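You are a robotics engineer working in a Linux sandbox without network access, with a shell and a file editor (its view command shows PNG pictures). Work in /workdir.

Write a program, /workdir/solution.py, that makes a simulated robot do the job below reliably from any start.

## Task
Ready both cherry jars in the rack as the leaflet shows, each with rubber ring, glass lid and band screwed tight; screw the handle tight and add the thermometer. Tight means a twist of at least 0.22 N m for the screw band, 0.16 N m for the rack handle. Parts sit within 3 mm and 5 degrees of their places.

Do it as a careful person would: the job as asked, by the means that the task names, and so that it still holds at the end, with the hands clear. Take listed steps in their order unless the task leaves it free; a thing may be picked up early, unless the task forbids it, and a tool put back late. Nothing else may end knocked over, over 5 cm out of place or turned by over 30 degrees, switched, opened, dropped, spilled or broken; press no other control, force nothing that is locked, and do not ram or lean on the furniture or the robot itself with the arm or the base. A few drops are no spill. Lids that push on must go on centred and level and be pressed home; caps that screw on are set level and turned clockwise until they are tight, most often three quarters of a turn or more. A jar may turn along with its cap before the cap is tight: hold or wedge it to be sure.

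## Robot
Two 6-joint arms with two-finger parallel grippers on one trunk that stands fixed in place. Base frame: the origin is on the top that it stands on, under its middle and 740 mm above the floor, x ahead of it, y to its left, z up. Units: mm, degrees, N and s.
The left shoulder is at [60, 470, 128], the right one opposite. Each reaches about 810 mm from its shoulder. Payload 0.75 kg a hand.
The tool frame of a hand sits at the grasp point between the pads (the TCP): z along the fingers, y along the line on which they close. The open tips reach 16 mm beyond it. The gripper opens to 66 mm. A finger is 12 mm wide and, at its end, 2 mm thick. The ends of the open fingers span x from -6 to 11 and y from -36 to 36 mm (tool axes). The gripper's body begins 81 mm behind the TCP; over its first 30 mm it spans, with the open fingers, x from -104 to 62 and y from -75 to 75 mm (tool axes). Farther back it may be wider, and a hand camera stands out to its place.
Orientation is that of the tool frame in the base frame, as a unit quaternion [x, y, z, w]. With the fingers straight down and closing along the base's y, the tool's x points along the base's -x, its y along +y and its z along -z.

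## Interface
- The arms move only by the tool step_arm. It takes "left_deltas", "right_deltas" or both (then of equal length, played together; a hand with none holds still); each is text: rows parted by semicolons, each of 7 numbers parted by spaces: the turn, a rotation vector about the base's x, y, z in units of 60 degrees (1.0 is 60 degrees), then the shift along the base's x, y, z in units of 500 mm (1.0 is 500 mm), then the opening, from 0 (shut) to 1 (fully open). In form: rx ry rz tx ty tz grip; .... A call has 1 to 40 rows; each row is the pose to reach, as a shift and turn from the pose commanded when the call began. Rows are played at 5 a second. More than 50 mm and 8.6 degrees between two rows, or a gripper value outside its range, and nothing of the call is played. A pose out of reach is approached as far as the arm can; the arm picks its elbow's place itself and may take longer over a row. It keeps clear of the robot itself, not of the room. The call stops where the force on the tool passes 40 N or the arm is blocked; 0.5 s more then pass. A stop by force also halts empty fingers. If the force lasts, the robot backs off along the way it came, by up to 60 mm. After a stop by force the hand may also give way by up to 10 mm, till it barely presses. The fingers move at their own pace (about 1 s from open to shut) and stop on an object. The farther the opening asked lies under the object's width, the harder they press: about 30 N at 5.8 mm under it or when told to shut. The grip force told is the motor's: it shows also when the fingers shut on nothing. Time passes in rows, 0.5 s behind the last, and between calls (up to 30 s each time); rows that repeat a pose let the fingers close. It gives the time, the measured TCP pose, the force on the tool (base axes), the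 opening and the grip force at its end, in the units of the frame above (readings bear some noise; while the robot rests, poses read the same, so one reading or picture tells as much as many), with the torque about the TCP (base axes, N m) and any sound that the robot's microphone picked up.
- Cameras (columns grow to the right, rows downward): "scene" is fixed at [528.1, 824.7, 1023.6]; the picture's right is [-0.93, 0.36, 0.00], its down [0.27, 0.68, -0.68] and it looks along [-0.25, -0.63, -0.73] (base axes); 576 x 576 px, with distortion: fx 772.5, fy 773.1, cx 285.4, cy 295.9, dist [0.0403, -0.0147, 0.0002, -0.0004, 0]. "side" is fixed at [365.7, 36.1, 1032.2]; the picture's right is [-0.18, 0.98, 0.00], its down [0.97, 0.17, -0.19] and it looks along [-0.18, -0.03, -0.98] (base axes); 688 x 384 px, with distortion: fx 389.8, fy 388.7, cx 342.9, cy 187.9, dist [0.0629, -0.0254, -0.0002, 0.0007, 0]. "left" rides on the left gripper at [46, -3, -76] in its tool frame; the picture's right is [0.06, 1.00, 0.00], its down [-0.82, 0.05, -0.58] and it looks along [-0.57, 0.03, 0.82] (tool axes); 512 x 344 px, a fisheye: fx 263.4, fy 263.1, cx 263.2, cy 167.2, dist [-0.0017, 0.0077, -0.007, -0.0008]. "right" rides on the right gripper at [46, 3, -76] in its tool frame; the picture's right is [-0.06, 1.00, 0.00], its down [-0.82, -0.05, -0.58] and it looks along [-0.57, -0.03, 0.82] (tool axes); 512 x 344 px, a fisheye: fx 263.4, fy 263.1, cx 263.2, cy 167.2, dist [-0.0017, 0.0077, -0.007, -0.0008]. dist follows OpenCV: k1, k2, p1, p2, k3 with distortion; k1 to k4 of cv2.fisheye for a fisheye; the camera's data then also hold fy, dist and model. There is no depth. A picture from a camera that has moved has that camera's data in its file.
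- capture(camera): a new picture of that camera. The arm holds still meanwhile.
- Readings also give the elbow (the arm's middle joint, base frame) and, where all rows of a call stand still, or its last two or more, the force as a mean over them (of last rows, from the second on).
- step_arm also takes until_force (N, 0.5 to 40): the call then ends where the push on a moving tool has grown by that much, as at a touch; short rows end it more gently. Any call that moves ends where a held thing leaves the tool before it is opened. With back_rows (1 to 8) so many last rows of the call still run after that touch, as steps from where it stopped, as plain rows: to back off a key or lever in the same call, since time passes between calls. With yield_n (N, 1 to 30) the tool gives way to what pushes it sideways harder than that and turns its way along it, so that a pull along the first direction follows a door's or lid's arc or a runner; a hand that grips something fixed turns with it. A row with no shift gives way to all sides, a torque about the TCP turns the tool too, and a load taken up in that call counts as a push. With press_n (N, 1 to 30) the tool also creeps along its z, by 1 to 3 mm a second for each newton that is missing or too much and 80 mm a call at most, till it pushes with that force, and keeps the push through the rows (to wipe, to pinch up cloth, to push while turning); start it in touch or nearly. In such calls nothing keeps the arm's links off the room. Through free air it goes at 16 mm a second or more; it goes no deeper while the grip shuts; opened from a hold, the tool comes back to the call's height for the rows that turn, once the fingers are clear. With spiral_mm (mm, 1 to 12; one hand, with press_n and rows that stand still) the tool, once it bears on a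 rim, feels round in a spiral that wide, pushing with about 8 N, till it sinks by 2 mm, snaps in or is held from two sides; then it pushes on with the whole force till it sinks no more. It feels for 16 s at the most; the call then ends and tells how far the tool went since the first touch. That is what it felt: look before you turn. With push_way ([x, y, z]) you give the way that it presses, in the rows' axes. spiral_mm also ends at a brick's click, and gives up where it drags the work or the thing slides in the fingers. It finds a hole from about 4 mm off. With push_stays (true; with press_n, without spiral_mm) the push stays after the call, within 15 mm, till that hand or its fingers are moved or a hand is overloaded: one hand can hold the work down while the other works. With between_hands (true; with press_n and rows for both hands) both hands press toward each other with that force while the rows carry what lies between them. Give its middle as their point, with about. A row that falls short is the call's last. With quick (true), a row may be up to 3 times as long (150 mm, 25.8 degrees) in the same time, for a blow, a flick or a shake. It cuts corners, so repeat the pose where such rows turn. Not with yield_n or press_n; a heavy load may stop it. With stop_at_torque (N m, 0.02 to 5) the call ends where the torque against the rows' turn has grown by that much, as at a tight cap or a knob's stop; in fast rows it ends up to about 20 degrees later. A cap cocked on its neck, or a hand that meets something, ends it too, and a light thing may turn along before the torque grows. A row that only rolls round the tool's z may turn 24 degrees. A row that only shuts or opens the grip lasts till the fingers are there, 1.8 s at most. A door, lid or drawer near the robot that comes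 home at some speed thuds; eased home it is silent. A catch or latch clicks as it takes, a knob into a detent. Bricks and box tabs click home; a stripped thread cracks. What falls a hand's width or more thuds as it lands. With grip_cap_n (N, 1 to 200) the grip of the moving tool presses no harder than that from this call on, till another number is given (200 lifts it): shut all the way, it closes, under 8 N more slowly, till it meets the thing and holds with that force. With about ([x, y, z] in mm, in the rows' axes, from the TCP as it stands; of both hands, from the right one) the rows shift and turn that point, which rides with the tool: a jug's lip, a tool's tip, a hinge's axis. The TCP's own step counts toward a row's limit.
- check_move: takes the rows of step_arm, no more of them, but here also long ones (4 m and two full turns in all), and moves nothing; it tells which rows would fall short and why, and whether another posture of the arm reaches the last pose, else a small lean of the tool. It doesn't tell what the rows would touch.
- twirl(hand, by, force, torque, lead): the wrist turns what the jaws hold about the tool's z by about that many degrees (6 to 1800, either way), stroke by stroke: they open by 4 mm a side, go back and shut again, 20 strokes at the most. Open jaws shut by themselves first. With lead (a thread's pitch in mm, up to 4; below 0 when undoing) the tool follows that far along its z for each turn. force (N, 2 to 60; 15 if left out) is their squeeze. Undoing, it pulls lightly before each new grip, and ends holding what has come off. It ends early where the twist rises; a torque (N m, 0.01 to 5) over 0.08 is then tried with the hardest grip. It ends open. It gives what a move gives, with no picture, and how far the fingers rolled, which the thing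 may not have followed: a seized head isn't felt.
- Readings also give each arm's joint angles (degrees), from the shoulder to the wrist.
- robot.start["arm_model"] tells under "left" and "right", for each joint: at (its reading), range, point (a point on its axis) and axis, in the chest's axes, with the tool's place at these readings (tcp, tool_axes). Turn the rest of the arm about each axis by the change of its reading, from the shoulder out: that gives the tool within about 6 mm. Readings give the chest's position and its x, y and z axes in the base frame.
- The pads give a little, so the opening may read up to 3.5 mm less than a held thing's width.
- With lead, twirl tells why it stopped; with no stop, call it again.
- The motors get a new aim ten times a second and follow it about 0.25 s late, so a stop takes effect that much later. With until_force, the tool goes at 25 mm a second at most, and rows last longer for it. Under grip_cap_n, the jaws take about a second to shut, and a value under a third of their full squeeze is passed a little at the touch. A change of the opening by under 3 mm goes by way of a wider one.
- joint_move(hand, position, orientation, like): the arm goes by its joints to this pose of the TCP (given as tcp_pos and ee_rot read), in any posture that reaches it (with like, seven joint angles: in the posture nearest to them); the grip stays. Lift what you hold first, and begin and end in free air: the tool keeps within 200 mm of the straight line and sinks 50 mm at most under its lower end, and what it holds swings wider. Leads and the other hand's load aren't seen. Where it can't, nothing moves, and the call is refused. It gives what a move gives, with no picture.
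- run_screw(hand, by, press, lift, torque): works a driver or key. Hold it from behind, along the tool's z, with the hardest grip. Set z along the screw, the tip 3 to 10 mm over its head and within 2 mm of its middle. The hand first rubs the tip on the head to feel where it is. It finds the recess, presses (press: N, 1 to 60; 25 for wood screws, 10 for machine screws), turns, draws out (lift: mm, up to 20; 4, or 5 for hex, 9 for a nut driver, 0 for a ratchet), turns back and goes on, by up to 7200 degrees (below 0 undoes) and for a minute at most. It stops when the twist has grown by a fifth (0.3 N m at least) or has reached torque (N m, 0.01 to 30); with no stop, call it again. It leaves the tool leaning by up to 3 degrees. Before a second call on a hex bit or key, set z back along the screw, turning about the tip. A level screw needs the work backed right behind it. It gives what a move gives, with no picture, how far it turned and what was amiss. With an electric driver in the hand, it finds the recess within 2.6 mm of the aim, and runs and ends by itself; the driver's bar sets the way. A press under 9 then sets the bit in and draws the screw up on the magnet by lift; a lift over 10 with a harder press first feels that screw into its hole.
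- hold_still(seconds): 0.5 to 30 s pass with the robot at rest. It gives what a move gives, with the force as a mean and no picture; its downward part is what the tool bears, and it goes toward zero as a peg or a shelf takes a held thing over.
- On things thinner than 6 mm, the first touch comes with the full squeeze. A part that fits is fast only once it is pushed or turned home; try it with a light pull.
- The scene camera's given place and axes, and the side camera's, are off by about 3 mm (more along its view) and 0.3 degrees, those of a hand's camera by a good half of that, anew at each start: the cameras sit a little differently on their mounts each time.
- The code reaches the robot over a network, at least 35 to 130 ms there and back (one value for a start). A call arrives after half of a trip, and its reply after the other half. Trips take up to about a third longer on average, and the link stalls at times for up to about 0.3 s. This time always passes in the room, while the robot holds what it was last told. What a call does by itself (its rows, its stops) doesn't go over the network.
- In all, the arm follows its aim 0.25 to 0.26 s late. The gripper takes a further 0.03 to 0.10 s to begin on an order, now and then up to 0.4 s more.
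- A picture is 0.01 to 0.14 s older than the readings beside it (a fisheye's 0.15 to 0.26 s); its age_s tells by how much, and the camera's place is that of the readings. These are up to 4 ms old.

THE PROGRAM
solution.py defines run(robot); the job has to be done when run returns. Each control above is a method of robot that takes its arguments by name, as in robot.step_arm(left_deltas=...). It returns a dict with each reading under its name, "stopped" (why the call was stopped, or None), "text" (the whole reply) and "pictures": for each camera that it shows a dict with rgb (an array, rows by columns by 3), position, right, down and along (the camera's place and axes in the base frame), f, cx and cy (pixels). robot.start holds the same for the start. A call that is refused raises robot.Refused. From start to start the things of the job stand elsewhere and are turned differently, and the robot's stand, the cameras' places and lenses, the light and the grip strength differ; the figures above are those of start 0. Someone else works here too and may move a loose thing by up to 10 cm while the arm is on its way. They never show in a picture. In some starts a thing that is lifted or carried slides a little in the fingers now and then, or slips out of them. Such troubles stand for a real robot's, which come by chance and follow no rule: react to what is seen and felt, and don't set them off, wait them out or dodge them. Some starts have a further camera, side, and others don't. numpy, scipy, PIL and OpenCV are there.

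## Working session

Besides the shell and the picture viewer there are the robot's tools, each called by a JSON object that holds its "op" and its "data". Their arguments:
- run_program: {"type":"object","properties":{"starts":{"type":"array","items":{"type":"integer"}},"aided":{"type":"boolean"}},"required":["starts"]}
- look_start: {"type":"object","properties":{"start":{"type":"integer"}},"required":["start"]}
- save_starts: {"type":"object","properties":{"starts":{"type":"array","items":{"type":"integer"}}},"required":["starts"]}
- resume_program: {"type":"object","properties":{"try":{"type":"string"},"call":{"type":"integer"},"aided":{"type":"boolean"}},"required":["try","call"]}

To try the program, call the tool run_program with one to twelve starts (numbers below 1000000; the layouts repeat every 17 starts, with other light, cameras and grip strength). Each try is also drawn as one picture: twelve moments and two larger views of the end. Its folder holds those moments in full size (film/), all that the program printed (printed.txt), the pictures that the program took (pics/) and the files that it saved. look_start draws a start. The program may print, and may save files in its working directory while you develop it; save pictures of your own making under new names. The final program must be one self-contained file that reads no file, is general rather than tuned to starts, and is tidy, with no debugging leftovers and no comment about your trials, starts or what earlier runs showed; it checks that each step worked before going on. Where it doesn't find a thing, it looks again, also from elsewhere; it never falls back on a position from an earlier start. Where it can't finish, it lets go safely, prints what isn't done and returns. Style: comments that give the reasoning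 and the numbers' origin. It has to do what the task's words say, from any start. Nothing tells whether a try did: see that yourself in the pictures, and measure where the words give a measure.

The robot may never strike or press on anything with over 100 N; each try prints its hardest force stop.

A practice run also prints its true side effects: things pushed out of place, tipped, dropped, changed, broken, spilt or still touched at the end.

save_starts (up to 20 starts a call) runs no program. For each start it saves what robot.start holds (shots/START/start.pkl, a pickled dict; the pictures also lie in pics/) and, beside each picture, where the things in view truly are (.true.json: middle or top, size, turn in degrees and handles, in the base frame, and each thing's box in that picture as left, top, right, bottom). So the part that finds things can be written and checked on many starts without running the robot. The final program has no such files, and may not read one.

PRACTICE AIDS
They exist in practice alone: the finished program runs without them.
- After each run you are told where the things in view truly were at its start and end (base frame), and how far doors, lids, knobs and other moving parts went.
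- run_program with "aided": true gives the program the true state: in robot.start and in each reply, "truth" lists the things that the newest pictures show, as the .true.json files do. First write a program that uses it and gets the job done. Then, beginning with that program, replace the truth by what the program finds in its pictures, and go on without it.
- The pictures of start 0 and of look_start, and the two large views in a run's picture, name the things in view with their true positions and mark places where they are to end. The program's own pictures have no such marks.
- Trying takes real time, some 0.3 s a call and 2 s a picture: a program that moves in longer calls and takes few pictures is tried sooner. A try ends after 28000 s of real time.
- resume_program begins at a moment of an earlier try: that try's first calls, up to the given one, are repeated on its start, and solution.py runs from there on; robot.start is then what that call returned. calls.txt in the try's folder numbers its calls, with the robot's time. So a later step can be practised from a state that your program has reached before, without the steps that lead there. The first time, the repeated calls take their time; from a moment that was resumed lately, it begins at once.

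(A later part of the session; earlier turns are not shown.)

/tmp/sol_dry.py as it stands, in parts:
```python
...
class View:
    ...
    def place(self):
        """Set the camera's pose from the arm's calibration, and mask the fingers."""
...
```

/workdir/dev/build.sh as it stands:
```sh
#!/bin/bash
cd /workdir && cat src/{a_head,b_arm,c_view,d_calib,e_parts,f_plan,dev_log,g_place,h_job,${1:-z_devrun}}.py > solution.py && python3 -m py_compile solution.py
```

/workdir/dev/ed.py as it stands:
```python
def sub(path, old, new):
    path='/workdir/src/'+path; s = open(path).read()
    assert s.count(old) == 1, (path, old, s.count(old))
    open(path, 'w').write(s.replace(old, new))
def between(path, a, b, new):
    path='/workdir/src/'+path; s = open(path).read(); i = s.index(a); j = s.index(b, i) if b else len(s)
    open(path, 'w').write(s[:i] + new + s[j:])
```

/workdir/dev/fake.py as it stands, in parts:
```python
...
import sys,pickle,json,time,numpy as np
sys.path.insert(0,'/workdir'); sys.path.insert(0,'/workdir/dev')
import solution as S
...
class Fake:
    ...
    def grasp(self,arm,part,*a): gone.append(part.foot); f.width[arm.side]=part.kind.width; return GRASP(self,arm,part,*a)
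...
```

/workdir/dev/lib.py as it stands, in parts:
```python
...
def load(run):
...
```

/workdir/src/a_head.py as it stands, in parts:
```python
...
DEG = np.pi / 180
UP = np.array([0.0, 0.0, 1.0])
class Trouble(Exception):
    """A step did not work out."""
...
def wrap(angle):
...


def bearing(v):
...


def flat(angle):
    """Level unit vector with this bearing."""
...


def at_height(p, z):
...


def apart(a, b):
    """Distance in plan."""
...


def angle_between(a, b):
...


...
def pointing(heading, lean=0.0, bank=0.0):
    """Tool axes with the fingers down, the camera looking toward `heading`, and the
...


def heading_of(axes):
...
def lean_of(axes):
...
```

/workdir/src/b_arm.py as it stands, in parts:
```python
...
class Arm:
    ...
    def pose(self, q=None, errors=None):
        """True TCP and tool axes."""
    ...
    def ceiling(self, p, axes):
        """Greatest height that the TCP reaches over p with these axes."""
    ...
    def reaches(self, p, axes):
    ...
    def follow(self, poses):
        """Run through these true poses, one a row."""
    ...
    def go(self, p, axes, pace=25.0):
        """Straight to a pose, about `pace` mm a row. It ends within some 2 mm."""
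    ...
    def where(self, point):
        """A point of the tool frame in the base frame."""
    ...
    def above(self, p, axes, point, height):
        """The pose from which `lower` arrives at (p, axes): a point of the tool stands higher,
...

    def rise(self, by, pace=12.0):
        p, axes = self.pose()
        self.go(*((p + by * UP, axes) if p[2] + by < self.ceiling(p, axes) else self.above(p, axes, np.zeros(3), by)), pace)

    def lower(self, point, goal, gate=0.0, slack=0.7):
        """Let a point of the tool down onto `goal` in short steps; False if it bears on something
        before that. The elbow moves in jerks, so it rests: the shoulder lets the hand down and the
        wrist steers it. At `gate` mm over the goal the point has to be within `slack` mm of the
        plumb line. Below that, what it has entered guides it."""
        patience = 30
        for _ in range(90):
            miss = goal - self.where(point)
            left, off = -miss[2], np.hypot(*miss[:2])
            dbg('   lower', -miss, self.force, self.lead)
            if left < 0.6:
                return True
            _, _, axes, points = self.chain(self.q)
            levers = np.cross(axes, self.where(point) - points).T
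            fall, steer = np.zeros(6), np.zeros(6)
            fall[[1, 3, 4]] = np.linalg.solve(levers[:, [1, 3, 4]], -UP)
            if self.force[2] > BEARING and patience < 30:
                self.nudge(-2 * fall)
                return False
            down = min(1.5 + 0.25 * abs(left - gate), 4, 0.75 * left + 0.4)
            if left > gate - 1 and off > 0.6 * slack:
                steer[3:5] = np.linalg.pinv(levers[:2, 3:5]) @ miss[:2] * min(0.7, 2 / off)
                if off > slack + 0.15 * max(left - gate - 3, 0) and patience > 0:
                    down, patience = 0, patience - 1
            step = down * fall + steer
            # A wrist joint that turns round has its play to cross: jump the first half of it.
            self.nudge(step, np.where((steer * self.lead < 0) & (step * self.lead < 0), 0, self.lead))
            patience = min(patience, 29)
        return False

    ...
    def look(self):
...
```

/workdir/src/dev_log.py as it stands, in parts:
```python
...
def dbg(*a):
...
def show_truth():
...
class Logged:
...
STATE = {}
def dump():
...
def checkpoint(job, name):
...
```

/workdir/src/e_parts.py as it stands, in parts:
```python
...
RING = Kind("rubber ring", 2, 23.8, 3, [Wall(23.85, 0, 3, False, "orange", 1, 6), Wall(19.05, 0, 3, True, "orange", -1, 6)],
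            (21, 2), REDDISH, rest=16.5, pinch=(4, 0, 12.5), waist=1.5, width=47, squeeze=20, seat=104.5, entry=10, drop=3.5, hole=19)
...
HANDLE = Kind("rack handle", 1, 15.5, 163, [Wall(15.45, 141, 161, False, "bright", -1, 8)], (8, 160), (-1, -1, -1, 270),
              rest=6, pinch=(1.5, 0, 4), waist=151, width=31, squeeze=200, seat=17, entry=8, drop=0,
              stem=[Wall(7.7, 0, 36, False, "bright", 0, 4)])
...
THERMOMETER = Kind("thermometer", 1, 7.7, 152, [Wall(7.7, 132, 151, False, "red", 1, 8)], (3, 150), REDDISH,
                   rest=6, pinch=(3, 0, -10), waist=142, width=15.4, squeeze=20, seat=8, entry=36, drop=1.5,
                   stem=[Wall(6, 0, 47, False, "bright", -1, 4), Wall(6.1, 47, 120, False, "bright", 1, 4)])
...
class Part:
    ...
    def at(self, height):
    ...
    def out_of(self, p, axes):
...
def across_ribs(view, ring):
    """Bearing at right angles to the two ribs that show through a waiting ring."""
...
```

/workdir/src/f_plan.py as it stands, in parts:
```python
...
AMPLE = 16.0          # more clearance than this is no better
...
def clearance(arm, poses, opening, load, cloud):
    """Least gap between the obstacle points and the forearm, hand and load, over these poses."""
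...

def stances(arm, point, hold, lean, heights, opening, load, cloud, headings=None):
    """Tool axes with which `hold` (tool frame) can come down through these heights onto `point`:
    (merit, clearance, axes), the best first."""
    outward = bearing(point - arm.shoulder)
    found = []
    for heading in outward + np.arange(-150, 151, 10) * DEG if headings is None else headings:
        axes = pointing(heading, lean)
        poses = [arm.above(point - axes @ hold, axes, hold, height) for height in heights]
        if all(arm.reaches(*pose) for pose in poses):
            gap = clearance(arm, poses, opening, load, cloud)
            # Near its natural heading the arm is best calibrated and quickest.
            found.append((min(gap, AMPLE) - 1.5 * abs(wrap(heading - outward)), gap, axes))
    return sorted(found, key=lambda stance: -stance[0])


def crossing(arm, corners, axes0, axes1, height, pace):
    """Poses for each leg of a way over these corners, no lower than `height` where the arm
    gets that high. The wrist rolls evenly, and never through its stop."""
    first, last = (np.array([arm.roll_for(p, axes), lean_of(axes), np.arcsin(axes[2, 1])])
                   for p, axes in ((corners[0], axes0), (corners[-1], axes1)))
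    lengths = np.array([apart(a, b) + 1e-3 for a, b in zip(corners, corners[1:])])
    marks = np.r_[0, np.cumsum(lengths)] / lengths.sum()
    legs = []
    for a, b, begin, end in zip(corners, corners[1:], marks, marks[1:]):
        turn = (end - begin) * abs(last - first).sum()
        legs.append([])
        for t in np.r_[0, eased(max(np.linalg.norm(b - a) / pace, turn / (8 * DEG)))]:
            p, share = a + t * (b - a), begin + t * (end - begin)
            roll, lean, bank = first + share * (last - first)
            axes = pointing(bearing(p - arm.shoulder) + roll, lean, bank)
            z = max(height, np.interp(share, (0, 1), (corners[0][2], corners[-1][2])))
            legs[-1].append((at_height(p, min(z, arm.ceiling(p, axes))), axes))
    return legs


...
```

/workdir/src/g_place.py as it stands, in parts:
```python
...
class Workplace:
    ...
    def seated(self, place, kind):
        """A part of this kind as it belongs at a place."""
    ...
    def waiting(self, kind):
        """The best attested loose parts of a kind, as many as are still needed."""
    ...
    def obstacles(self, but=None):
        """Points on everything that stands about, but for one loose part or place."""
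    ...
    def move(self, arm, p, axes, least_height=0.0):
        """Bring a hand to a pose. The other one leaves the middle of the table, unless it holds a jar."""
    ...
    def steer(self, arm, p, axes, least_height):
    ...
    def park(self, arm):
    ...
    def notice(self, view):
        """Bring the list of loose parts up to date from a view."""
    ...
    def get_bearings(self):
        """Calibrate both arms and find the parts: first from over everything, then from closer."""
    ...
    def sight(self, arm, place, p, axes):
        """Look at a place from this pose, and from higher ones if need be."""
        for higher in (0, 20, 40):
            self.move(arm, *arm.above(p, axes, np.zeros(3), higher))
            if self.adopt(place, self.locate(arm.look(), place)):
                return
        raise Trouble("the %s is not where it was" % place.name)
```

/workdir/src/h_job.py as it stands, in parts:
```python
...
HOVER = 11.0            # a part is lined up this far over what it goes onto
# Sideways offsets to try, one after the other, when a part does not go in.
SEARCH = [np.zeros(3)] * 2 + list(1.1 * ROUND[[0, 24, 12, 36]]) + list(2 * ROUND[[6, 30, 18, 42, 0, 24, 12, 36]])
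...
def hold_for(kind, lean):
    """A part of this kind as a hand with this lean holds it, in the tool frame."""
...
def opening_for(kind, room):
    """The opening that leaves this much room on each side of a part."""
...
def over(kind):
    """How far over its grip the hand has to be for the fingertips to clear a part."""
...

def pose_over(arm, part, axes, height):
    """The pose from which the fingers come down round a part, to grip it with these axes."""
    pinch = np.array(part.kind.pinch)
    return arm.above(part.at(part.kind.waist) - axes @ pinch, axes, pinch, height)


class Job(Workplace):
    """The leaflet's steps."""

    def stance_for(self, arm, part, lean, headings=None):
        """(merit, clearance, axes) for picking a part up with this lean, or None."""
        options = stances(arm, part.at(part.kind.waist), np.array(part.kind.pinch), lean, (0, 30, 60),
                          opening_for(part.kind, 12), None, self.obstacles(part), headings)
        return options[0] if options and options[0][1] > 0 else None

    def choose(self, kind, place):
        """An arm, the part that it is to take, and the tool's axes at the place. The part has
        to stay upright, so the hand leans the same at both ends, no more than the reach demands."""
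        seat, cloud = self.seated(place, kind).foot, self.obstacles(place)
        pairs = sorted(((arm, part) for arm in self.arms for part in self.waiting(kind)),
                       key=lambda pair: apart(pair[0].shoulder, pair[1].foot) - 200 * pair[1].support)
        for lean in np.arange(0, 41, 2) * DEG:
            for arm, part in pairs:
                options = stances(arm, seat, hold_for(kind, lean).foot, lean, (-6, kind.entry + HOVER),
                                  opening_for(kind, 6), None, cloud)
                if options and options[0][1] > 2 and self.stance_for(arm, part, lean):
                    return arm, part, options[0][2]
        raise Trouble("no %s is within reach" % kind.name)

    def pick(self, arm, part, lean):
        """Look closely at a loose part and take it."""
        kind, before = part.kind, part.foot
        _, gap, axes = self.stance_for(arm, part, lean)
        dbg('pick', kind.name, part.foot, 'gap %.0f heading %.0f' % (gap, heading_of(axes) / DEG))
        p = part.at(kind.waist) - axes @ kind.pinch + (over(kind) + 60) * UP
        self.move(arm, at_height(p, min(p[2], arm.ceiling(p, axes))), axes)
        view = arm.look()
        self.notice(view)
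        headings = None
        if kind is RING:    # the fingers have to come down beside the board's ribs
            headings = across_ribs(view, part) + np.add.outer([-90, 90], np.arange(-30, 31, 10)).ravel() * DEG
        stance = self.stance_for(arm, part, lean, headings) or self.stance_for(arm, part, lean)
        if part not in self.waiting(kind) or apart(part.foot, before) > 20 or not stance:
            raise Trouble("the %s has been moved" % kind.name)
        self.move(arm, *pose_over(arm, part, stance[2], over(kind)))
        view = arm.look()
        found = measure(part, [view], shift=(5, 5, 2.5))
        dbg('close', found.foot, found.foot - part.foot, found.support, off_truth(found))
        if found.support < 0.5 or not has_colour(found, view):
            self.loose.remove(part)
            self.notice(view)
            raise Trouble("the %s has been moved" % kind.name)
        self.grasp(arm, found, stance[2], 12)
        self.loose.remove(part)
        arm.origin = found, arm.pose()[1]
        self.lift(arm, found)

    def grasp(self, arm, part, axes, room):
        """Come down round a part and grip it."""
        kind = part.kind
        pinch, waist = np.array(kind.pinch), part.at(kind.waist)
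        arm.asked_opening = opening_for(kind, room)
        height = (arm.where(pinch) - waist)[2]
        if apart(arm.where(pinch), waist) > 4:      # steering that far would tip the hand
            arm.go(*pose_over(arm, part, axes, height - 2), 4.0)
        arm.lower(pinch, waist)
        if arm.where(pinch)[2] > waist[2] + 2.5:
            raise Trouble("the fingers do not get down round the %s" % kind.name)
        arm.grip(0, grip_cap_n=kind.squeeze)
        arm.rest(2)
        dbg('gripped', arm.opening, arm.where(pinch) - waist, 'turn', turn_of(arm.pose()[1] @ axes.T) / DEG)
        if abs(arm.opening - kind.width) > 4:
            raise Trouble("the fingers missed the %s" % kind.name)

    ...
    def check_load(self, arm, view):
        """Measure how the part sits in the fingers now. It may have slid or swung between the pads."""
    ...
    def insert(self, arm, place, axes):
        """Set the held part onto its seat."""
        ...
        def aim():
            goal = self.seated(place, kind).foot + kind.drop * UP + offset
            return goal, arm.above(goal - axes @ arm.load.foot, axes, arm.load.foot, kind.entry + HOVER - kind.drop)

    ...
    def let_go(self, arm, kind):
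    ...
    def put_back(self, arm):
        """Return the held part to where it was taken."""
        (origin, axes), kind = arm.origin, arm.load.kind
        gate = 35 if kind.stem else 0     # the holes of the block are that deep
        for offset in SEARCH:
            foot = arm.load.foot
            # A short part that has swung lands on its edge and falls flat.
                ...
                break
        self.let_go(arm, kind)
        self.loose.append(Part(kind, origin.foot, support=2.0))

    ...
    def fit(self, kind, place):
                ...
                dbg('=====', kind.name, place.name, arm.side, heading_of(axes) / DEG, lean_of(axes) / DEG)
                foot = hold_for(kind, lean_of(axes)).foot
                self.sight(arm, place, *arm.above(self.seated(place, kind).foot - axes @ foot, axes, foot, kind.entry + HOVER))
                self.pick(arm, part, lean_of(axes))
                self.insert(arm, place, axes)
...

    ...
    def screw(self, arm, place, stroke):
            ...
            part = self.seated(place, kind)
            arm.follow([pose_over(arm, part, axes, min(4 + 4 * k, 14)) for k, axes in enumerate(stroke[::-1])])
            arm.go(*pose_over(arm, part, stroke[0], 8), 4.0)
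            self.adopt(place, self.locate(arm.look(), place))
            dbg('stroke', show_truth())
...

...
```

```bash
cd /workdir && python3 - <<'EOF'
import sys; sys.path.insert(0,'/workdir/dev')
from ed import *
between('b_arm.py', '    def rise(', '    def lower(', '''    def raised(self, p, axes, by):
        """A pose that much higher: with the same axes, if the arm reaches that high with them."""
        return (p + by * UP, axes) if p[2] + by < self.ceiling(p, axes) else self.above(p, axes, np.zeros(3), by)

    def rise(self, by, pace=12.0):
        self.go(*self.raised(*self.pose(), by), pace)

''')
between('f_plan.py', 'def stances(', 'def crossing(', '''def stances(arm, point, way, lean, opening, cloud, headings=None):
    """Tool axes for work at `point`, where `way(axes)` gives the poses that the work takes:
    (merit, clearance, axes), the best first."""
    outward = bearing(point - arm.shoulder)
    found = []
    for heading in outward + np.arange(-150, 151, 10) * DEG if headings is None else headings:
        axes = pointing(heading, lean)
        poses = way(axes)
        if all(arm.reaches(*pose) for pose in poses):
            gap = clearance(arm, poses, opening, None, cloud)
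            # Near its natural heading the arm is best calibrated and quickest.
            found.append((min(gap, AMPLE) - 1.5 * abs(wrap(heading - outward)), gap, axes))
    return sorted(found, key=lambda stance: -stance[0])


''')
between('h_job.py', 'def pose_over(', 'class Job', '''def pose_over(arm, part, axes, height):
    """The pose from which the fingers come down round a part, to grip it with these axes."""
    pinch, last = np.array(part.kind.pinch), min(height, LAST_BIT)
    return arm.raised(*arm.above(part.at(part.kind.waist) - axes @ pinch, axes, pinch, last), height - last)


def pose_with(arm, load, foot, axes, height):
    """The pose from which a held part comes down by `height`, to stand at `foot` with these tool axes."""
    return arm.above(foot - axes @ load.foot, axes, load.foot, height)


''')
sub('h_job.py', "# Sideways offsets", "LAST_BIT = 8.0          # the fingers feel their way down this much of a grasp\n# Sideways offsets")
sub('h_job.py', '''        options = stances(arm, part.at(part.kind.waist), np.array(part.kind.pinch), lean, (0, 30, 60),
                          opening_for(part.kind, 12), None, self.obstacles(part), headings)
''', '''        options = stances(arm, part.foot, lambda axes: [pose_over(arm, part, axes, height) for height in (0, 30, 60)],
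                          lean, opening_for(part.kind, 12), self.obstacles(part), headings)
''')
sub('h_job.py', '''                options = stances(arm, seat, hold_for(kind, lean).foot, lean, (-6, kind.entry + HOVER),
                                  opening_for(kind, 6), None, cloud)
''', '''                options = stances(arm, seat, lambda axes: [pose_with(arm, hold_for(kind, lean), seat, axes, height)
                                                           for height in (0, kind.entry / 2, kind.entry + HOVER)],
                                  lean, opening_for(kind, 6), cloud)
''')
sub('h_job.py', '''        p = part.at(kind.waist) - axes @ kind.pinch + (over(kind) + 60) * UP
        self.move(arm, at_height(p, min(p[2], arm.ceiling(p, axes))), axes)
''', '''        self.move(arm, *pose_over(arm, part, axes, over(kind) + 60))
''')
sub('h_job.py', '''        height = (arm.where(pinch) - waist)[2]
        if apart(arm.where(pinch), waist) > 4:      # steering that far would tip the hand
            arm.go(*pose_over(arm, part, axes, height - 2), 4.0)
''', '''        if apart(arm.where(pinch), waist) > 4:
            arm.go(*pose_over(arm, part, axes, (arm.where(pinch) - waist)[2] - 2), 4.0)
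        arm.go(*pose_over(arm, part, axes, LAST_BIT), 6.0)
''')
sub('h_job.py', "return goal, arm.above(goal - axes @ arm.load.foot, axes, arm.load.foot, kind.entry + HOVER - kind.drop)", "return goal, pose_with(arm, arm.load, goal, axes, kind.entry + HOVER - kind.drop)")
between('h_job.py', '        gate = 35 if', '        self.let_go(arm, kind)\n        self.loose.append', '''        # A long part goes back into its hole in the block, and slides down the last 20 mm of it.
        # A short one that has swung lands on its edge and falls flat.
        gate, drop = (14, 20) if kind.stem else (0, 1 + kind.radius * np.sin(angle_between(axes @ arm.load.axis, UP)))
        for offset in SEARCH:
            goal = origin.foot + offset + drop * UP
            self.move(arm, *pose_with(arm, arm.load, goal, axes, gate + HOVER))
            if arm.lower(arm.load.foot, goal, gate) or not kind.stem:
                break
''')
sub('h_job.py', '''                foot = hold_for(kind, lean_of(axes)).foot
                self.sight(arm, place, *arm.above(self.seated(place, kind).foot - axes @ foot, axes, foot, kind.entry + HOVER))
''', '''                self.sight(arm, place, *pose_with(arm, hold_for(kind, lean_of(axes)), self.seated(place, kind).foot, axes, kind.entry + HOVER))
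''')
sub('h_job.py', '''            arm.follow([pose_over(arm, part, axes, min(4 + 4 * k, 14)) for k, axes in enumerate(stroke[::-1])])
            arm.go(*pose_over(arm, part, stroke[0], 8), 4.0)
''', '''            arm.follow([pose_over(arm, part, axes, min(4 + 4 * k, 14)) for k, axes in enumerate(stroke[::-1])])
''')
sub('g_place.py', "self.move(arm, *arm.above(p, axes, np.zeros(3), higher))", "self.move(arm, *arm.raised(p, axes, higher))")
EOF
cat > src/x10.py <<'EOF'


def run(robot):
    robot = Logged(robot)
    try:
        job = STATE['job'] = Job(robot)
        job.get_bearings()
        checkpoint(job, 'exp')
        LIFT = Job.lift
        def lift(self, arm, part):
            LIFT(self, arm, part)
            if STATE.get(part.kind.name): return
            STATE[part.kind.name] = 1
            self.check_load(arm, arm.look())
            other = self.arms[arm is self.arms[0]]
            axes = pointing(-arm.sign * 90 * DEG, lean_of(arm.pose()[1]))
            foot = np.array([330, 60. * arm.sign, 80])
            self.move(arm, foot - axes @ arm.load.foot, axes)
            self.check_load(arm, arm.look())
            oa = pointing(arm.sign * 70 * DEG, 84 * DEG)
            for back, up in ((75, 15), (75, 60)):
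                cam = foot + up * UP - back * flat(heading_of(oa)) + 40 * UP
                p = cam - oa @ other.mount
                p = foot + (up - 20) * UP - (back - 35) * flat(heading_of(oa))
                try:
                    self.steer(other, p - 40 * flat(heading_of(oa)), oa, 0); other.go(p, oa, 6); other.look()
                    dbg('side view', arm.load.out_of(*arm.pose()).foot, arm.load.out_of(*arm.pose()).axis)
                    other.go(p - 60 * flat(heading_of(oa)), oa, 6)
                except Trouble as t: dbg(t)
        Job.lift = lift
        for name, step, arguments in (("the handle", job.fit, (HANDLE, job.stud)), ("tightening the handle", job.tighten_handle, ()), ("the thermometer", job.fit, (THERMOMETER, job.tube))):
            checkpoint(job, name)
            try:
                step(*arguments)
            except Trouble as trouble:
                print('FAILED', name, trouble); dbg('FAILED', name, trouble)
        for arm in job.arms: job.park(arm)
        dbg('END', show_truth())
    except Exception:
        traceback.print_exc()
    finally:
        dump()
EOF
dev/build.sh && (OMP_NUM_THREADS=1 python3 dev/fake.py '=====,TROUBLE' 2 13 > /tmp/a.txt 2>&1 & OMP_NUM_THREADS=1 python3 dev/fake.py '=====,TROUBLE' 7 15 > /tmp/b.txt 2>&1; wait; cat /tmp/a.txt /tmp/b.txt | grep -v "jar\|band"); dev/build.sh x10;  OMP_NUM_THREADS=1 python3 dev/fake.py '=====,TROUBLE,side view' 2 4
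```

```text
===== rubber ring first cup right 76.4 0.0
===== rubber ring second cup right 71.8 0.0
===== glass lid second cup left -77.1 6.0
===== glass lid first cup left -73.5 0.0
===== rack handle stud left -75.5 0.0
===== thermometer tube left -0.8 0.0
start 2 calls 736 rows 3433 pics 106 t 1165 25s
===== rubber ring first cup right 76.7 28.0
===== rubber ring second cup right 78.2 0.0
===== glass lid second cup left -75.6 0.0
===== glass lid first cup left -63.0 0.0
===== rack handle stud left -70.1 0.0
===== thermometer tube left -15.4 0.0
start 13 calls 502 rows 2536 pics 92 t 834 32s
===== rubber ring first cup right 78.1 0.0
===== rubber ring second cup right 75.8 0.0
===== glass lid second cup right 75.8 6.0
===== glass lid first cup left -78.1 0.0
===== rack handle stud left -80.3 4.0
===== thermometer tube left -26.0 6.0
start 7 calls 589 rows 3012 pics 99 t 985 45s
===== rubber ring first cup right 72.6 0.0
===== rubber ring second cup right 76.7 0.0
===== glass lid second cup left -81.4 8.0
===== glass lid first cup left -71.8 0.0
===== rack handle stud left -77.0 0.0
===== thermometer tube left -53.7 4.0
start 15 calls 623 rows 3111 pics 102 t 1027 36s
===== rack handle stud left -75.5 0.0
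===== thermometer tube left -0.8 0.0
start 2 calls 201 rows 1180 pics 50 t 367 18s
===== rack handle stud left -72.5 0.0
===== thermometer tube left -8.5 0.0
start 4 calls 172 rows 1062 pics 46 t 324 6s
```

```bash
cd /workdir && python3 - <<'EOF'
import sys; sys.path.insert(0,'/workdir/dev')
from ed import *
sub('f_plan.py', '''            gap = clearance(arm, poses, opening, None, cloud)
            # Near''', '''            # The camera needs a free line of sight as much as the hand needs room.
            sight = np.linspace(poses[-1][0] + poses[-1][1] @ arm.mount, point, 30)[:-2]
            gap = min(clearance(arm, poses, opening, None, cloud), np.linalg.norm(sight[:, None] - cloud, axis=2).min() - 5)
            # Near''')
sub('h_job.py', "options = stances(arm, part.foot, lambda", "options = stances(arm, part.top, lambda")
sub('h_job.py', '''                options = stances(arm, seat, lambda axes: [pose_with(arm, hold_for(kind, lean), seat, axes, height)
                                                           for height in (0, kind.entry / 2, kind.entry + HOVER)],
                                  lean, opening_for(kind, 6), cloud)
''', '''                load, heights = hold_for(kind, lean), (0, kind.entry / 2, kind.entry + HOVER)
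                options = stances(arm, seat + kind.entry * UP, lambda axes: [pose_with(arm, load, seat, axes, h) for h in heights],
                                  lean, opening_for(kind, 6), cloud)
''')
EOF
dev/build.sh x10;  OMP_NUM_THREADS=1 python3 dev/fake.py '=====,TROUBLE,side view,pick' 2 4 7 15 5
```

```text
===== rack handle stud left -75.5 0.0
pick rack handle [ 37. 234.   6.] gap 58 heading -96
===== thermometer tube left -180.8 0.0
pick thermometer [ 61. 310.   6.] gap 58 heading -90
start 2 calls 191 rows 1171 pics 50 t 358 13s
===== rack handle stud left -72.5 0.0
pick rack handle [  8. 136.   6.] gap 18 heading -99
===== thermometer tube left -188.5 0.0
pick thermometer [ 36. 211.   6.] gap 82 heading -95
start 4 calls 190 rows 1134 pics 46 t 350 6s
===== rack handle stud left -80.3 4.0
pick rack handle [ 52. 183.   6.] gap 53 heading -92
===== thermometer tube left -36.0 6.0
pick thermometer [ 27. 258.   6.] gap 77 heading -99
start 7 calls 191 rows 1086 pics 44 t 341 10s
===== rack handle stud left -77.0 0.0
pick rack handle [ 19. 186.   6.] gap 51 heading -98
TROUBLE no thermometer is within reach 
TROUBLE no thermometer is within reach 
TROUBLE no thermometer is within reach 
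TROUBLE no thermometer is within reach 
TROUBLE no thermometer is within reach 
TROUBLE no thermometer is within reach 
FAILED the thermometer the thermometer could not be fitted
start 15 calls 184 rows 1043 pics 41 t 328 23s
===== rack handle stud right 78.1 0.0
pick rack handle [ 235. -217.    6.] gap 55 heading 55
===== thermometer tube right 12.8 0.0
pick thermometer [ 217. -295.    6.] gap 82 heading 48
start 5 calls 192 rows 1138 pics 46 t 352 6s
```

```bash
cd /workdir && python3 - <<'EOF'
import sys; sys.path.insert(0,'/workdir/dev')
from ed import *
between('f_plan.py', 'def stances(', 'def crossing(', '''def best_stance(arm, point, way, lean, opening, cloud, headings=None):
    """The tool axes that leave the most room for work at `point`, or None. `way(axes)` gives
    the poses that the work takes; the camera looks from the last one."""
    outward = bearing(point - arm.shoulder)
    best, best_merit = None, -np.inf
    for heading in outward + np.arange(-150, 151, 10) * DEG if headings is None else headings:
        axes = pointing(heading, lean)
        poses = way(axes)
        if all(arm.reaches(*pose) for pose in poses):
            gap = clearance(arm, poses, opening, None, cloud)
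            sight = np.linspace(poses[-1][0] + poses[-1][1] @ arm.mount, point, 30)[:-2]
            # Near its natural heading the arm is best calibrated and quickest.
            merit = min(gap, np.linalg.norm(sight[:, None] - cloud, axis=2).min() - 3, AMPLE) - 1.5 * abs(wrap(heading - outward))
            if gap > 2 and merit > best_merit:
                dbg('stance', heading / DEG, gap, merit) if 0 else None
                best, best_merit = axes, merit
    return best


''')
between('h_job.py', '    def stance_for(', '        view = arm.look()\n        found = measure', '''    def stance_for(self, arm, part, lean, headings=None):
        """The tool's axes for picking a part up with this lean, or None."""
        return best_stance(arm, part.top, lambda axes: [pose_over(arm, part, axes, height) for height in (0, 30, 60)],
                           lean, opening_for(part.kind, 12), self.obstacles(part), headings)

    def choose(self, kind, place):
        """An arm, the part that it is to take, and the tool's axes at the place. The part has
        to stay upright, so the hand leans the same at both ends, no more than the reach demands."""
        seat, cloud = self.seated(place, kind).foot, self.obstacles(place)
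        pairs = sorted(((arm, part) for arm in self.arms for part in self.waiting(kind)),
                       key=lambda pair: apart(pair[0].shoulder, pair[1].foot) - 200 * pair[1].support)
        for lean in np.arange(0, 41, 2) * DEG:
            load, heights = hold_for(kind, lean), (0, kind.entry / 2, kind.entry + HOVER)
            for arm, part in pairs:
                axes = best_stance(arm, seat + kind.entry * UP, lambda axes: [pose_with(arm, load, seat, axes, h) for h in heights],
                                   lean, opening_for(kind, 6), cloud)
                if axes is not None and self.stance_for(arm, part, lean) is not None:
                    return arm, part, axes
        raise Trouble("no %s is within reach" % kind.name)

    def pick(self, arm, part, lean):
        """Look closely at a loose part and take it."""
        kind, before = part.kind, part.foot
        axes = self.stance_for(arm, part, lean)
        dbg('pick', kind.name, part.foot, 'heading %.0f' % (heading_of(axes) / DEG))
        self.move(arm, *pose_over(arm, part, axes, over(kind) + 60))
        view = arm.look()
        self.notice(view)
        axes = None
        if kind is RING:    # the fingers have to come down beside the board's ribs
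            axes = self.stance_for(arm, part, lean, across_ribs(view, part) + np.add.outer([-90, 90], np.arange(-30, 31, 10)).ravel() * DEG)
        if axes is None:
            axes = self.stance_for(arm, part, lean)
        if part not in self.waiting(kind) or apart(part.foot, before) > 20 or axes is None:
            raise Trouble("the %s has been moved" % kind.name)
        self.move(arm, *pose_over(arm, part, axes, over(kind)))
''')
sub('h_job.py', "self.grasp(arm, found, stance[2], 12)", "self.grasp(arm, found, axes, 12)")
sub('f_plan.py', "                dbg('stance', heading / DEG, gap, merit) if 0 else None\n", "")
EOF
dev/build.sh x10;  OMP_NUM_THREADS=1 python3 dev/fake.py '=====,TROUBLE,side view' 2 15
```

```text
===== rack handle stud left -75.5 0.0
===== thermometer tube left -180.8 0.0
start 2 calls 187 rows 1159 pics 50 t 353 11s
===== rack handle stud left -77.0 0.0
===== thermometer tube left -53.7 4.0
start 15 calls 228 rows 1277 pics 47 t 404 10s
```

{"op": "run_program", "data": {"starts": [2,15], "aided": true}}

```text
start 2: the program ran to its end; ended at 455 s after 309 calls; force stops 0; side effects: none; picture: runs/019_start2/film.png
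truly, at the start (base frame, mm): boiler rack middle [186.0, -18.0, 22.0], turned 91.0 degrees; open jar of cherries middle [92.0, -213.0, 53.0], turned 92.0 degrees; rubber ring middle [280.0, -291.0, 18.0], turned 71.0 degrees; glass lid middle [324.0, 61.0, 6.0], turned 115.0 degrees; open jar of cherries middle [181.0, -301.0, 53.0], turned 117.0 degrees; rubber ring middle [306.0, -215.0, 18.0], turned 71.0 degrees; glass lid middle [343.0, 183.0, 6.0], turned 65.0 degrees; bottling thermometer middle [61.0, 310.0, 82.0], turned 72.0 degrees; screw band middle [158.0, 179.0, 14.0], turned 86.0 degrees; screw band middle [242.0, 204.0, 14.0], turned 119.0 degrees; rack handle middle [37.0, 234.0, 88.0], turned 72.0 degrees; ring board middle [293.0, -253.0, 8.0], turned 71.0 degrees; handle holder middle [49.0, 272.0, 20.0], turned 72.0 degrees
truly, at the end (base frame, mm): boiler rack middle [186.0, -18.0, 22.0], turned 91.0 degrees; open jar of cherries middle [92.0, -213.0, 53.0], turned 92.0 degrees; rubber ring middle [280.0, -291.0, 18.0], turned 71.0 degrees; glass lid middle [324.0, 61.0, 6.0], turned 115.0 degrees; open jar of cherries middle [181.0, -301.0, 53.0], turned 117.0 degrees; rubber ring middle [306.0, -215.0, 18.0], turned 71.0 degrees; glass lid middle [343.0, 183.0, 6.0], turned 65.0 degrees; bottling thermometer middle [61.0, 310.0, 82.0], turned 72.0 degrees; screw band middle [158.0, 179.0, 14.0], turned 86.0 degrees; screw band middle [242.0, 204.0, 14.0], turned 119.0 degrees; rack handle middle [36.0, 262.0, 122.0], turned 74.0 degrees; ring board middle [293.0, -253.0, 8.0], turned 71.0 degrees; handle holder middle [49.0, 272.0, 20.0], turned 72.0 degrees; leaflet middle [-174.0, -33.0, 133.0], turned 88.0 degrees
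FAILED the handle the rack handle could not be fitted
Traceback (most recent call last):
  File "solution.py", line 1635, in run
    step(*arguments)
    ~~~~^^^^^^^^^^^^
  File "solution.py", line 1587, in tighten_handle
    self.screw(arm, self.stud, stroke)
    ~~~~~~~~~~^^^^^^^^^^^^^^^^^^^^^^^^
  File "solution.py", line 1543, in screw
    kind = place.parts[-1]
           ~~~~~~~~~~~^^^^
IndexError: list index out of range

start 15: the program ran to its end; ended at 928 s after 686 calls; force stops 0; side effects: none; picture: runs/019_start15/film.png
truly, at the start (base frame, mm): boiler rack middle [179.0, -45.0, 22.0], turned 61.0 degrees; open jar of cherries middle [-1.0, -230.0, 53.0], turned 82.0 degrees; rubber ring middle [285.0, -332.0, 18.0], turned 88.0 degrees; glass lid middle [276.0, 123.0, 6.0], turned 75.0 degrees; open jar of cherries middle [130.0, -248.0, 53.0], turned 57.0 degrees; rubber ring middle [288.0, -252.0, 18.0], turned 88.0 degrees; glass lid middle [245.0, 210.0, 6.0], turned 66.0 degrees; bottling thermometer middle [-7.0, 261.0, 82.0], turned 109.0 degrees; screw band middle [176.0, 133.0, 14.0], turned 82.0 degrees; screw band middle [108.0, 236.0, 14.0], turned 99.0 degrees; rack handle middle [19.0, 186.0, 88.0], turned 109.0 degrees; ring board middle [287.0, -292.0, 8.0], turned 88.0 degrees; handle holder middle [6.0, 223.0, 20.0], turned 109.0 degrees
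truly, at the end (base frame, mm): boiler rack middle [178.0, -38.0, 22.0], turned 56.0 degrees; open jar of cherries middle [-1.0, -230.0, 53.0], turned 82.0 degrees; rubber ring middle [285.0, -332.0, 18.0], turned 88.0 degrees; glass lid middle [276.0, 123.0, 6.0], turned 75.0 degrees; open jar of cherries middle [130.0, -248.0, 53.0], turned 57.0 degrees; rubber ring middle [288.0, -252.0, 18.0], turned 88.0 degrees; glass lid middle [245.0, 210.0, 6.0], turned 66.0 degrees; bottling thermometer middle [214.0, -63.0, 84.0], turned 1.0 degrees; screw band middle [176.0, 133.0, 14.0], turned 82.0 degrees; screw band middle [108.0, 236.0, 14.0], turned 99.0 degrees; rack handle middle [178.0, -38.0, 94.0], turned 130.0 degrees; ring board middle [287.0, -292.0, 8.0], turned 88.0 degrees; handle holder middle [6.0, 223.0, 20.0], turned 109.0 degrees
```

```bash
cd /workdir; sed -n '/##### exp/,$p' runs/019_start2/dev.txt | cut -c1-200 | head -70
```

```text
104 ##### exp t 161.4
104 ##### the handle t 161.4
104 ===== rack handle stud left -75.19 0.0
107 locate tube [-0.4   0.48  0.21] 0.96 None
107 locate stud [ 0.31 -0.13  0.  ] 0.56
107 pick rack handle [ 37.72 234.07   4.97] heading -95
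113 close [ 40.43 234.42   4.81] [ 0.12  0.5  -0.11] 1.0 ('off', array([ 3.4,  0.4, -1.7]), [6.0, 169.0], 'tilt', 0)
114    lower [ 1.06 -0.02  8.41] [-0.1 -0.2  4.3] [-1.    1.    1.   -1.   -1.    1.45]
115    lower [ 0.62 -0.31  4.6 ] [ 0.1 -0.5  2.5] [-1.44  1.27  0.59  1.28  0.88  1.45]
116    lower [ 0.42 -0.38  2.67] [ 0.4 -0.4  3.3] [-1.44  1.54  0.55  1.83  1.55  1.22]
117    lower [-0.02  0.06 -1.03] [ 0.6  1.4 -0.1] [-1.44  1.06  0.52  1.5   1.23  0.99]
119 gripped 30.7 [-0.02  0.2  -1.24] turn [0.09 0.12 0.25]
122 in hand [  5.76   0.67 153.5 ] [ 4.67  0.67 -0.25] top [-0.65  0.23 -0.17] tilt 1.6 0.87 ('off', array([ 3.4,  2.3, -1. ]), [51.0, 215.0], 'tilt', 0)
126 in hand [  0.82   0.36 153.43] [-4.95 -0.31 -0.07] top [ 0.64 -0.02 -0.15] tilt 0.35 1.0 ('off', array([ 2.6, -0.6, -0. ]), [82.0, 245.0], 'tilt', 0)
126 the right arm finds no free way
126 the right arm finds no free way
130 in hand [  0.96   0.72 153.38] [ 0.14  0.36 -0.06] top [ 0.05 -0.1  -0.06] tilt 1.31 0.87 ('off', array([ 3. ,  0.2, -0.8]), [34.0, 198.0], 'tilt', 1)
130    lower [ 2.28  2.36 16.72] [  3.2 -13.    3.1] [-1.   -1.    1.   -0.55 -1.    0.47]
131    lower [ 1.38  1.24 16.74] [  3.7 -14.1   2.7] [-0.24 -0.96  0.83 -0.58 -0.84  0.36]
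132    lower [ 1.41  1.35 16.75] [ 2.9 -9.2  1.3] [-0.21 -0.89  0.57  1.36 -0.92  0.36]
133    lower [-1.98  0.25 16.77] [  3.9 -13.7   2.7] [-0.42 -0.8   0.17 -1.05 -0.58  0.36]
134    lower [-1.42 -0.42 16.83] [  2.1 -12.    1.4] [-0.25 -0.74 -0.07 -2.    0.09  0.4 ]
135    lower [-1.46 -0.33 17.04] [  2.5 -11.1   0.8] [-0.17 -0.71 -0.1  -2.    0.05  0.42]
136    lower [ 1.51  0.14 17.5 ] [ 1.6 -5.9 -1.2] [-0.28 -0.67 -0.06  0.45  0.09  0.33]
137    lower [ 1.54  0.16 17.87] [ 1.2 -4.4 -0.5] [-0.27 -0.64 -0.04  1.68  0.13  0.34]
138    lower [ 0.98  0.28 17.86] [ 2.4 -8.4  0.6] [-0.21 -0.61 -0.17  2.    0.29  0.34]
139    lower [ 1.46 -1.48 17.87] [  2.1 -11.3   2.3] [-0.14 -0.21 -0.27  2.    1.07  0.2 ]
140    lower [ 1.1  -0.16 17.89] [ 0.9 -4.3 -0.9] [-0.09 -0.16 -0.47  2.    1.34  0.21]
141    lower [-1.41 -0.77 18.01] [-1.4  2.4 -3.4] [-0.28  0.21 -0.37  0.14  0.73  0.4 ]
142    lower [-1.39 -0.85 18.22] [ 0.   1.7 -2.1] [-0.28  0.2  -0.25 -1.27  0.77  0.4 ]
143    lower [-0.73 -0.78 18.33] [ 0.3  2.3 -3.3] [-0.23  0.21 -0.25 -1.88  1.1   0.42]
144    lower [-0.53 -1.34 18.13] [ 1.7 -5.6  1.6] [-0.27  0.6  -0.35 -2.    1.53  0.41]
145    lower [ 0.67 -0.94 17.71] [ 1.2 -4.7  2.8] [-0.18  1.   -0.59 -1.39  2.    0.18]
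146    lower [ 0.64 -0.74 17.35] [-0.3 -1.5  1.5] [-0.16  1.35 -0.64  0.34  2.    0.18]
147    lower [-0.77 -0.88 14.32] [0.4 0.  2.1] [-0.29  1.47 -0.81 -0.73  2.    0.4 ]
148    lower [-0.03  0.18 12.61] [0.  2.1 0.4] [-0.45  1.34 -0.93 -0.1   2.   -0.01]
149    lower [-0.03 -0.12 11.81] [-0.5 -0.9  2.5] [-0.5   1.52 -0.96 -0.12  1.99 -0.03]
150    lower [-0.84  3.47  5.38] [-2.7  9.6 -3.4] [-0.4   1.07 -0.66 -0.1  -0.89 -0.01]
151    lower [-0.73  3.24  5.31] [-1.7  6.7  0.2] [-0.37  1.24 -0.52 -0.09 -1.3   0.  ]
152    lower [-0.18  1.28  5.4 ] [-2.7 12.3 -0.4] [-0.41  1.44 -0.46  0.   -0.14 -0.01]
153    lower [0.09 0.45 5.42] [ 0.3 -0.7  9.3] [-0.36  1.64 -0.43 -0.03  0.13  0.  ]
154 inserted rack handle [-0.    0.13  5.41] ([186.0, -15.0, 105.0], [23.0, 186.0], 1, 92.0)
157 in hand [ -6.63   0.97 152.62] [-7.59  0.25 -0.76] top [ 1.09 -0.06 -0.51] tilt 4.67 0.76 ('off', array([ 4. , -4.4, -0.2]), [38.0, 201.0], 'tilt', 1)
158    lower [ 2.37  2.17 18.63] [-3.7 14.3 -6. ] [-1.    1.   -1.   -0.48  1.    0.17]
159    lower [ 2.84  0.53 18.93] [-1.8  7.  -2.9] [-0.89  0.68  0.52  1.93 -2.    0.21]
160    lower [ 1.15 -0.04 18.84] [ 0.9 -5.   2.6] [-0.83  0.66  0.55  2.    0.17  0.15]
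161    lower [-1.38  0.98 15.63] [-2.2  9.5 -5.9] [-1.26  0.69  0.72  1.06 -1.38 -0.42]
162    lower [-0.03  0.62 15.29] [-0.2  2.1  0.5] [-1.15  0.65  0.76  0.35 -1.58 -0.35]
163    lower [ 0.44 -1.26 13.9 ] [-2.2  5.5 -2.4] [-1.22  0.82  0.83  0.54 -0.78 -0.37]
164    lower [ 0.48 -1.1  13.51] [ 0.4 -0.2  0.8] [-1.28  0.79  0.8   0.81  0.76 -0.38]
165    lower [-1.56  1.43 11.39] [-3.8 13.5 -5.6] [-0.85  0.58  0.8  -1.29 -0.64 -0.34]
166    lower [-0.47  1.73 11.47] [ 0.4  4.1 -2.8] [-0.86  0.59  0.8  -0.88 -1.67 -0.3 ]
167    lower [-0.17  1.19 11.51] [-1.2  4.8 -1.2] [-0.85  0.55  1.   -0.73 -2.   -0.29]
168    lower [ 0.08  0.23 11.49] [-3.  13.5 -4.9] [-0.86  0.45  1.44  0.11 -2.   -0.29]
169    lower [ 0.48 -1.65 11.08] [ 0.3 -2.2  1.2] [-0.87  0.65  1.39  0.01 -0.67 -0.3 ]
170    lower [ 0.39 -1.55 10.87] [-2.7  8.1 -3.2] [-0.82  0.63  1.38 -0.09  0.94 -0.29]
171    lower [ 0.14 -1.1   9.82] [ 2.2 -4.2  2.5] [-0.82  0.59  1.15 -0.26  2.   -0.29]
172    lower [-0.26  0.77  8.18] [ 0.2  1.8 -0.5] [-0.81  0.61  0.38 -0.28  2.   -0.29]
173    lower [ 0.04 -0.2   8.09] [ 0.5 -2.3  0.9] [-0.76  0.61  0.35 -0.36  0.44 -0.28]
174    lower [ 0.13 -0.61  7.49] [-0.3 -1.2  1.2] [-0.85  0.7   0.34 -0.24  0.64 -0.31]
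175    lower [-0.28  0.54  7.01] [-3.5 13.  -4.7] [-0.86  0.65  0.32 -0.37  0.11 -0.31]
176    lower [-0.2   0.4   7.09] [-3.6 13.3 -4.4] [-0.83  0.6   0.61 -0.47 -0.73 -0.3 ]
177    lower [ 0.03 -0.17  7.26] [-1.1  3.3 -0.2] [-0.79  0.63  1.24 -0.53 -1.92 -0.29]
178    lower [ 0.16 -0.5   7.05] [-0.9  2.7 -0.2] [-0.77  0.77  1.2  -0.51 -1.81 -0.28]
179    lower [ 0.19 -0.69  6.76] [ 0.4 -2.1  2.8] [-0.78  0.76  1.13  0.02  0.63 -0.28]
180    lower [ 0.35 -0.76  6.27] [ 1.6 -4.8  7.1] [-0.7   0.91  1.03  0.05  0.68 -0.26]
181 inserted rack handle [ 0.4  -1.04  6.34] ([185.0, -13.0, 105.0], [22.0, 188.0], 4, 92.0)
184 in hand [-31.05   2.59 146.07] [-24.42   1.62  -6.54] top [ 4.43 -0.28 -2.3 ] tilt 10.74 0.77 ('off', array([  6.6, -13.7,   3.5]), [31.0, 197.0], 'tilt', 4)
184 TROUBLE the rack handle has swung in the fingers r rack [186, -18, 22] y91.0 t0 | ss lid [324, 61, 6] y115.0 t0 | ss lid [343, 183, 6] y65.0 t0 | w band [158, 179, 14] y86.0 t0 | handle [184, -9, 
188    lower [ 0.32  0.6  25.77] [ 0.1 -4.7  3. ] [ 1.   -1.    1.    0.15 -1.   -0.46]
```

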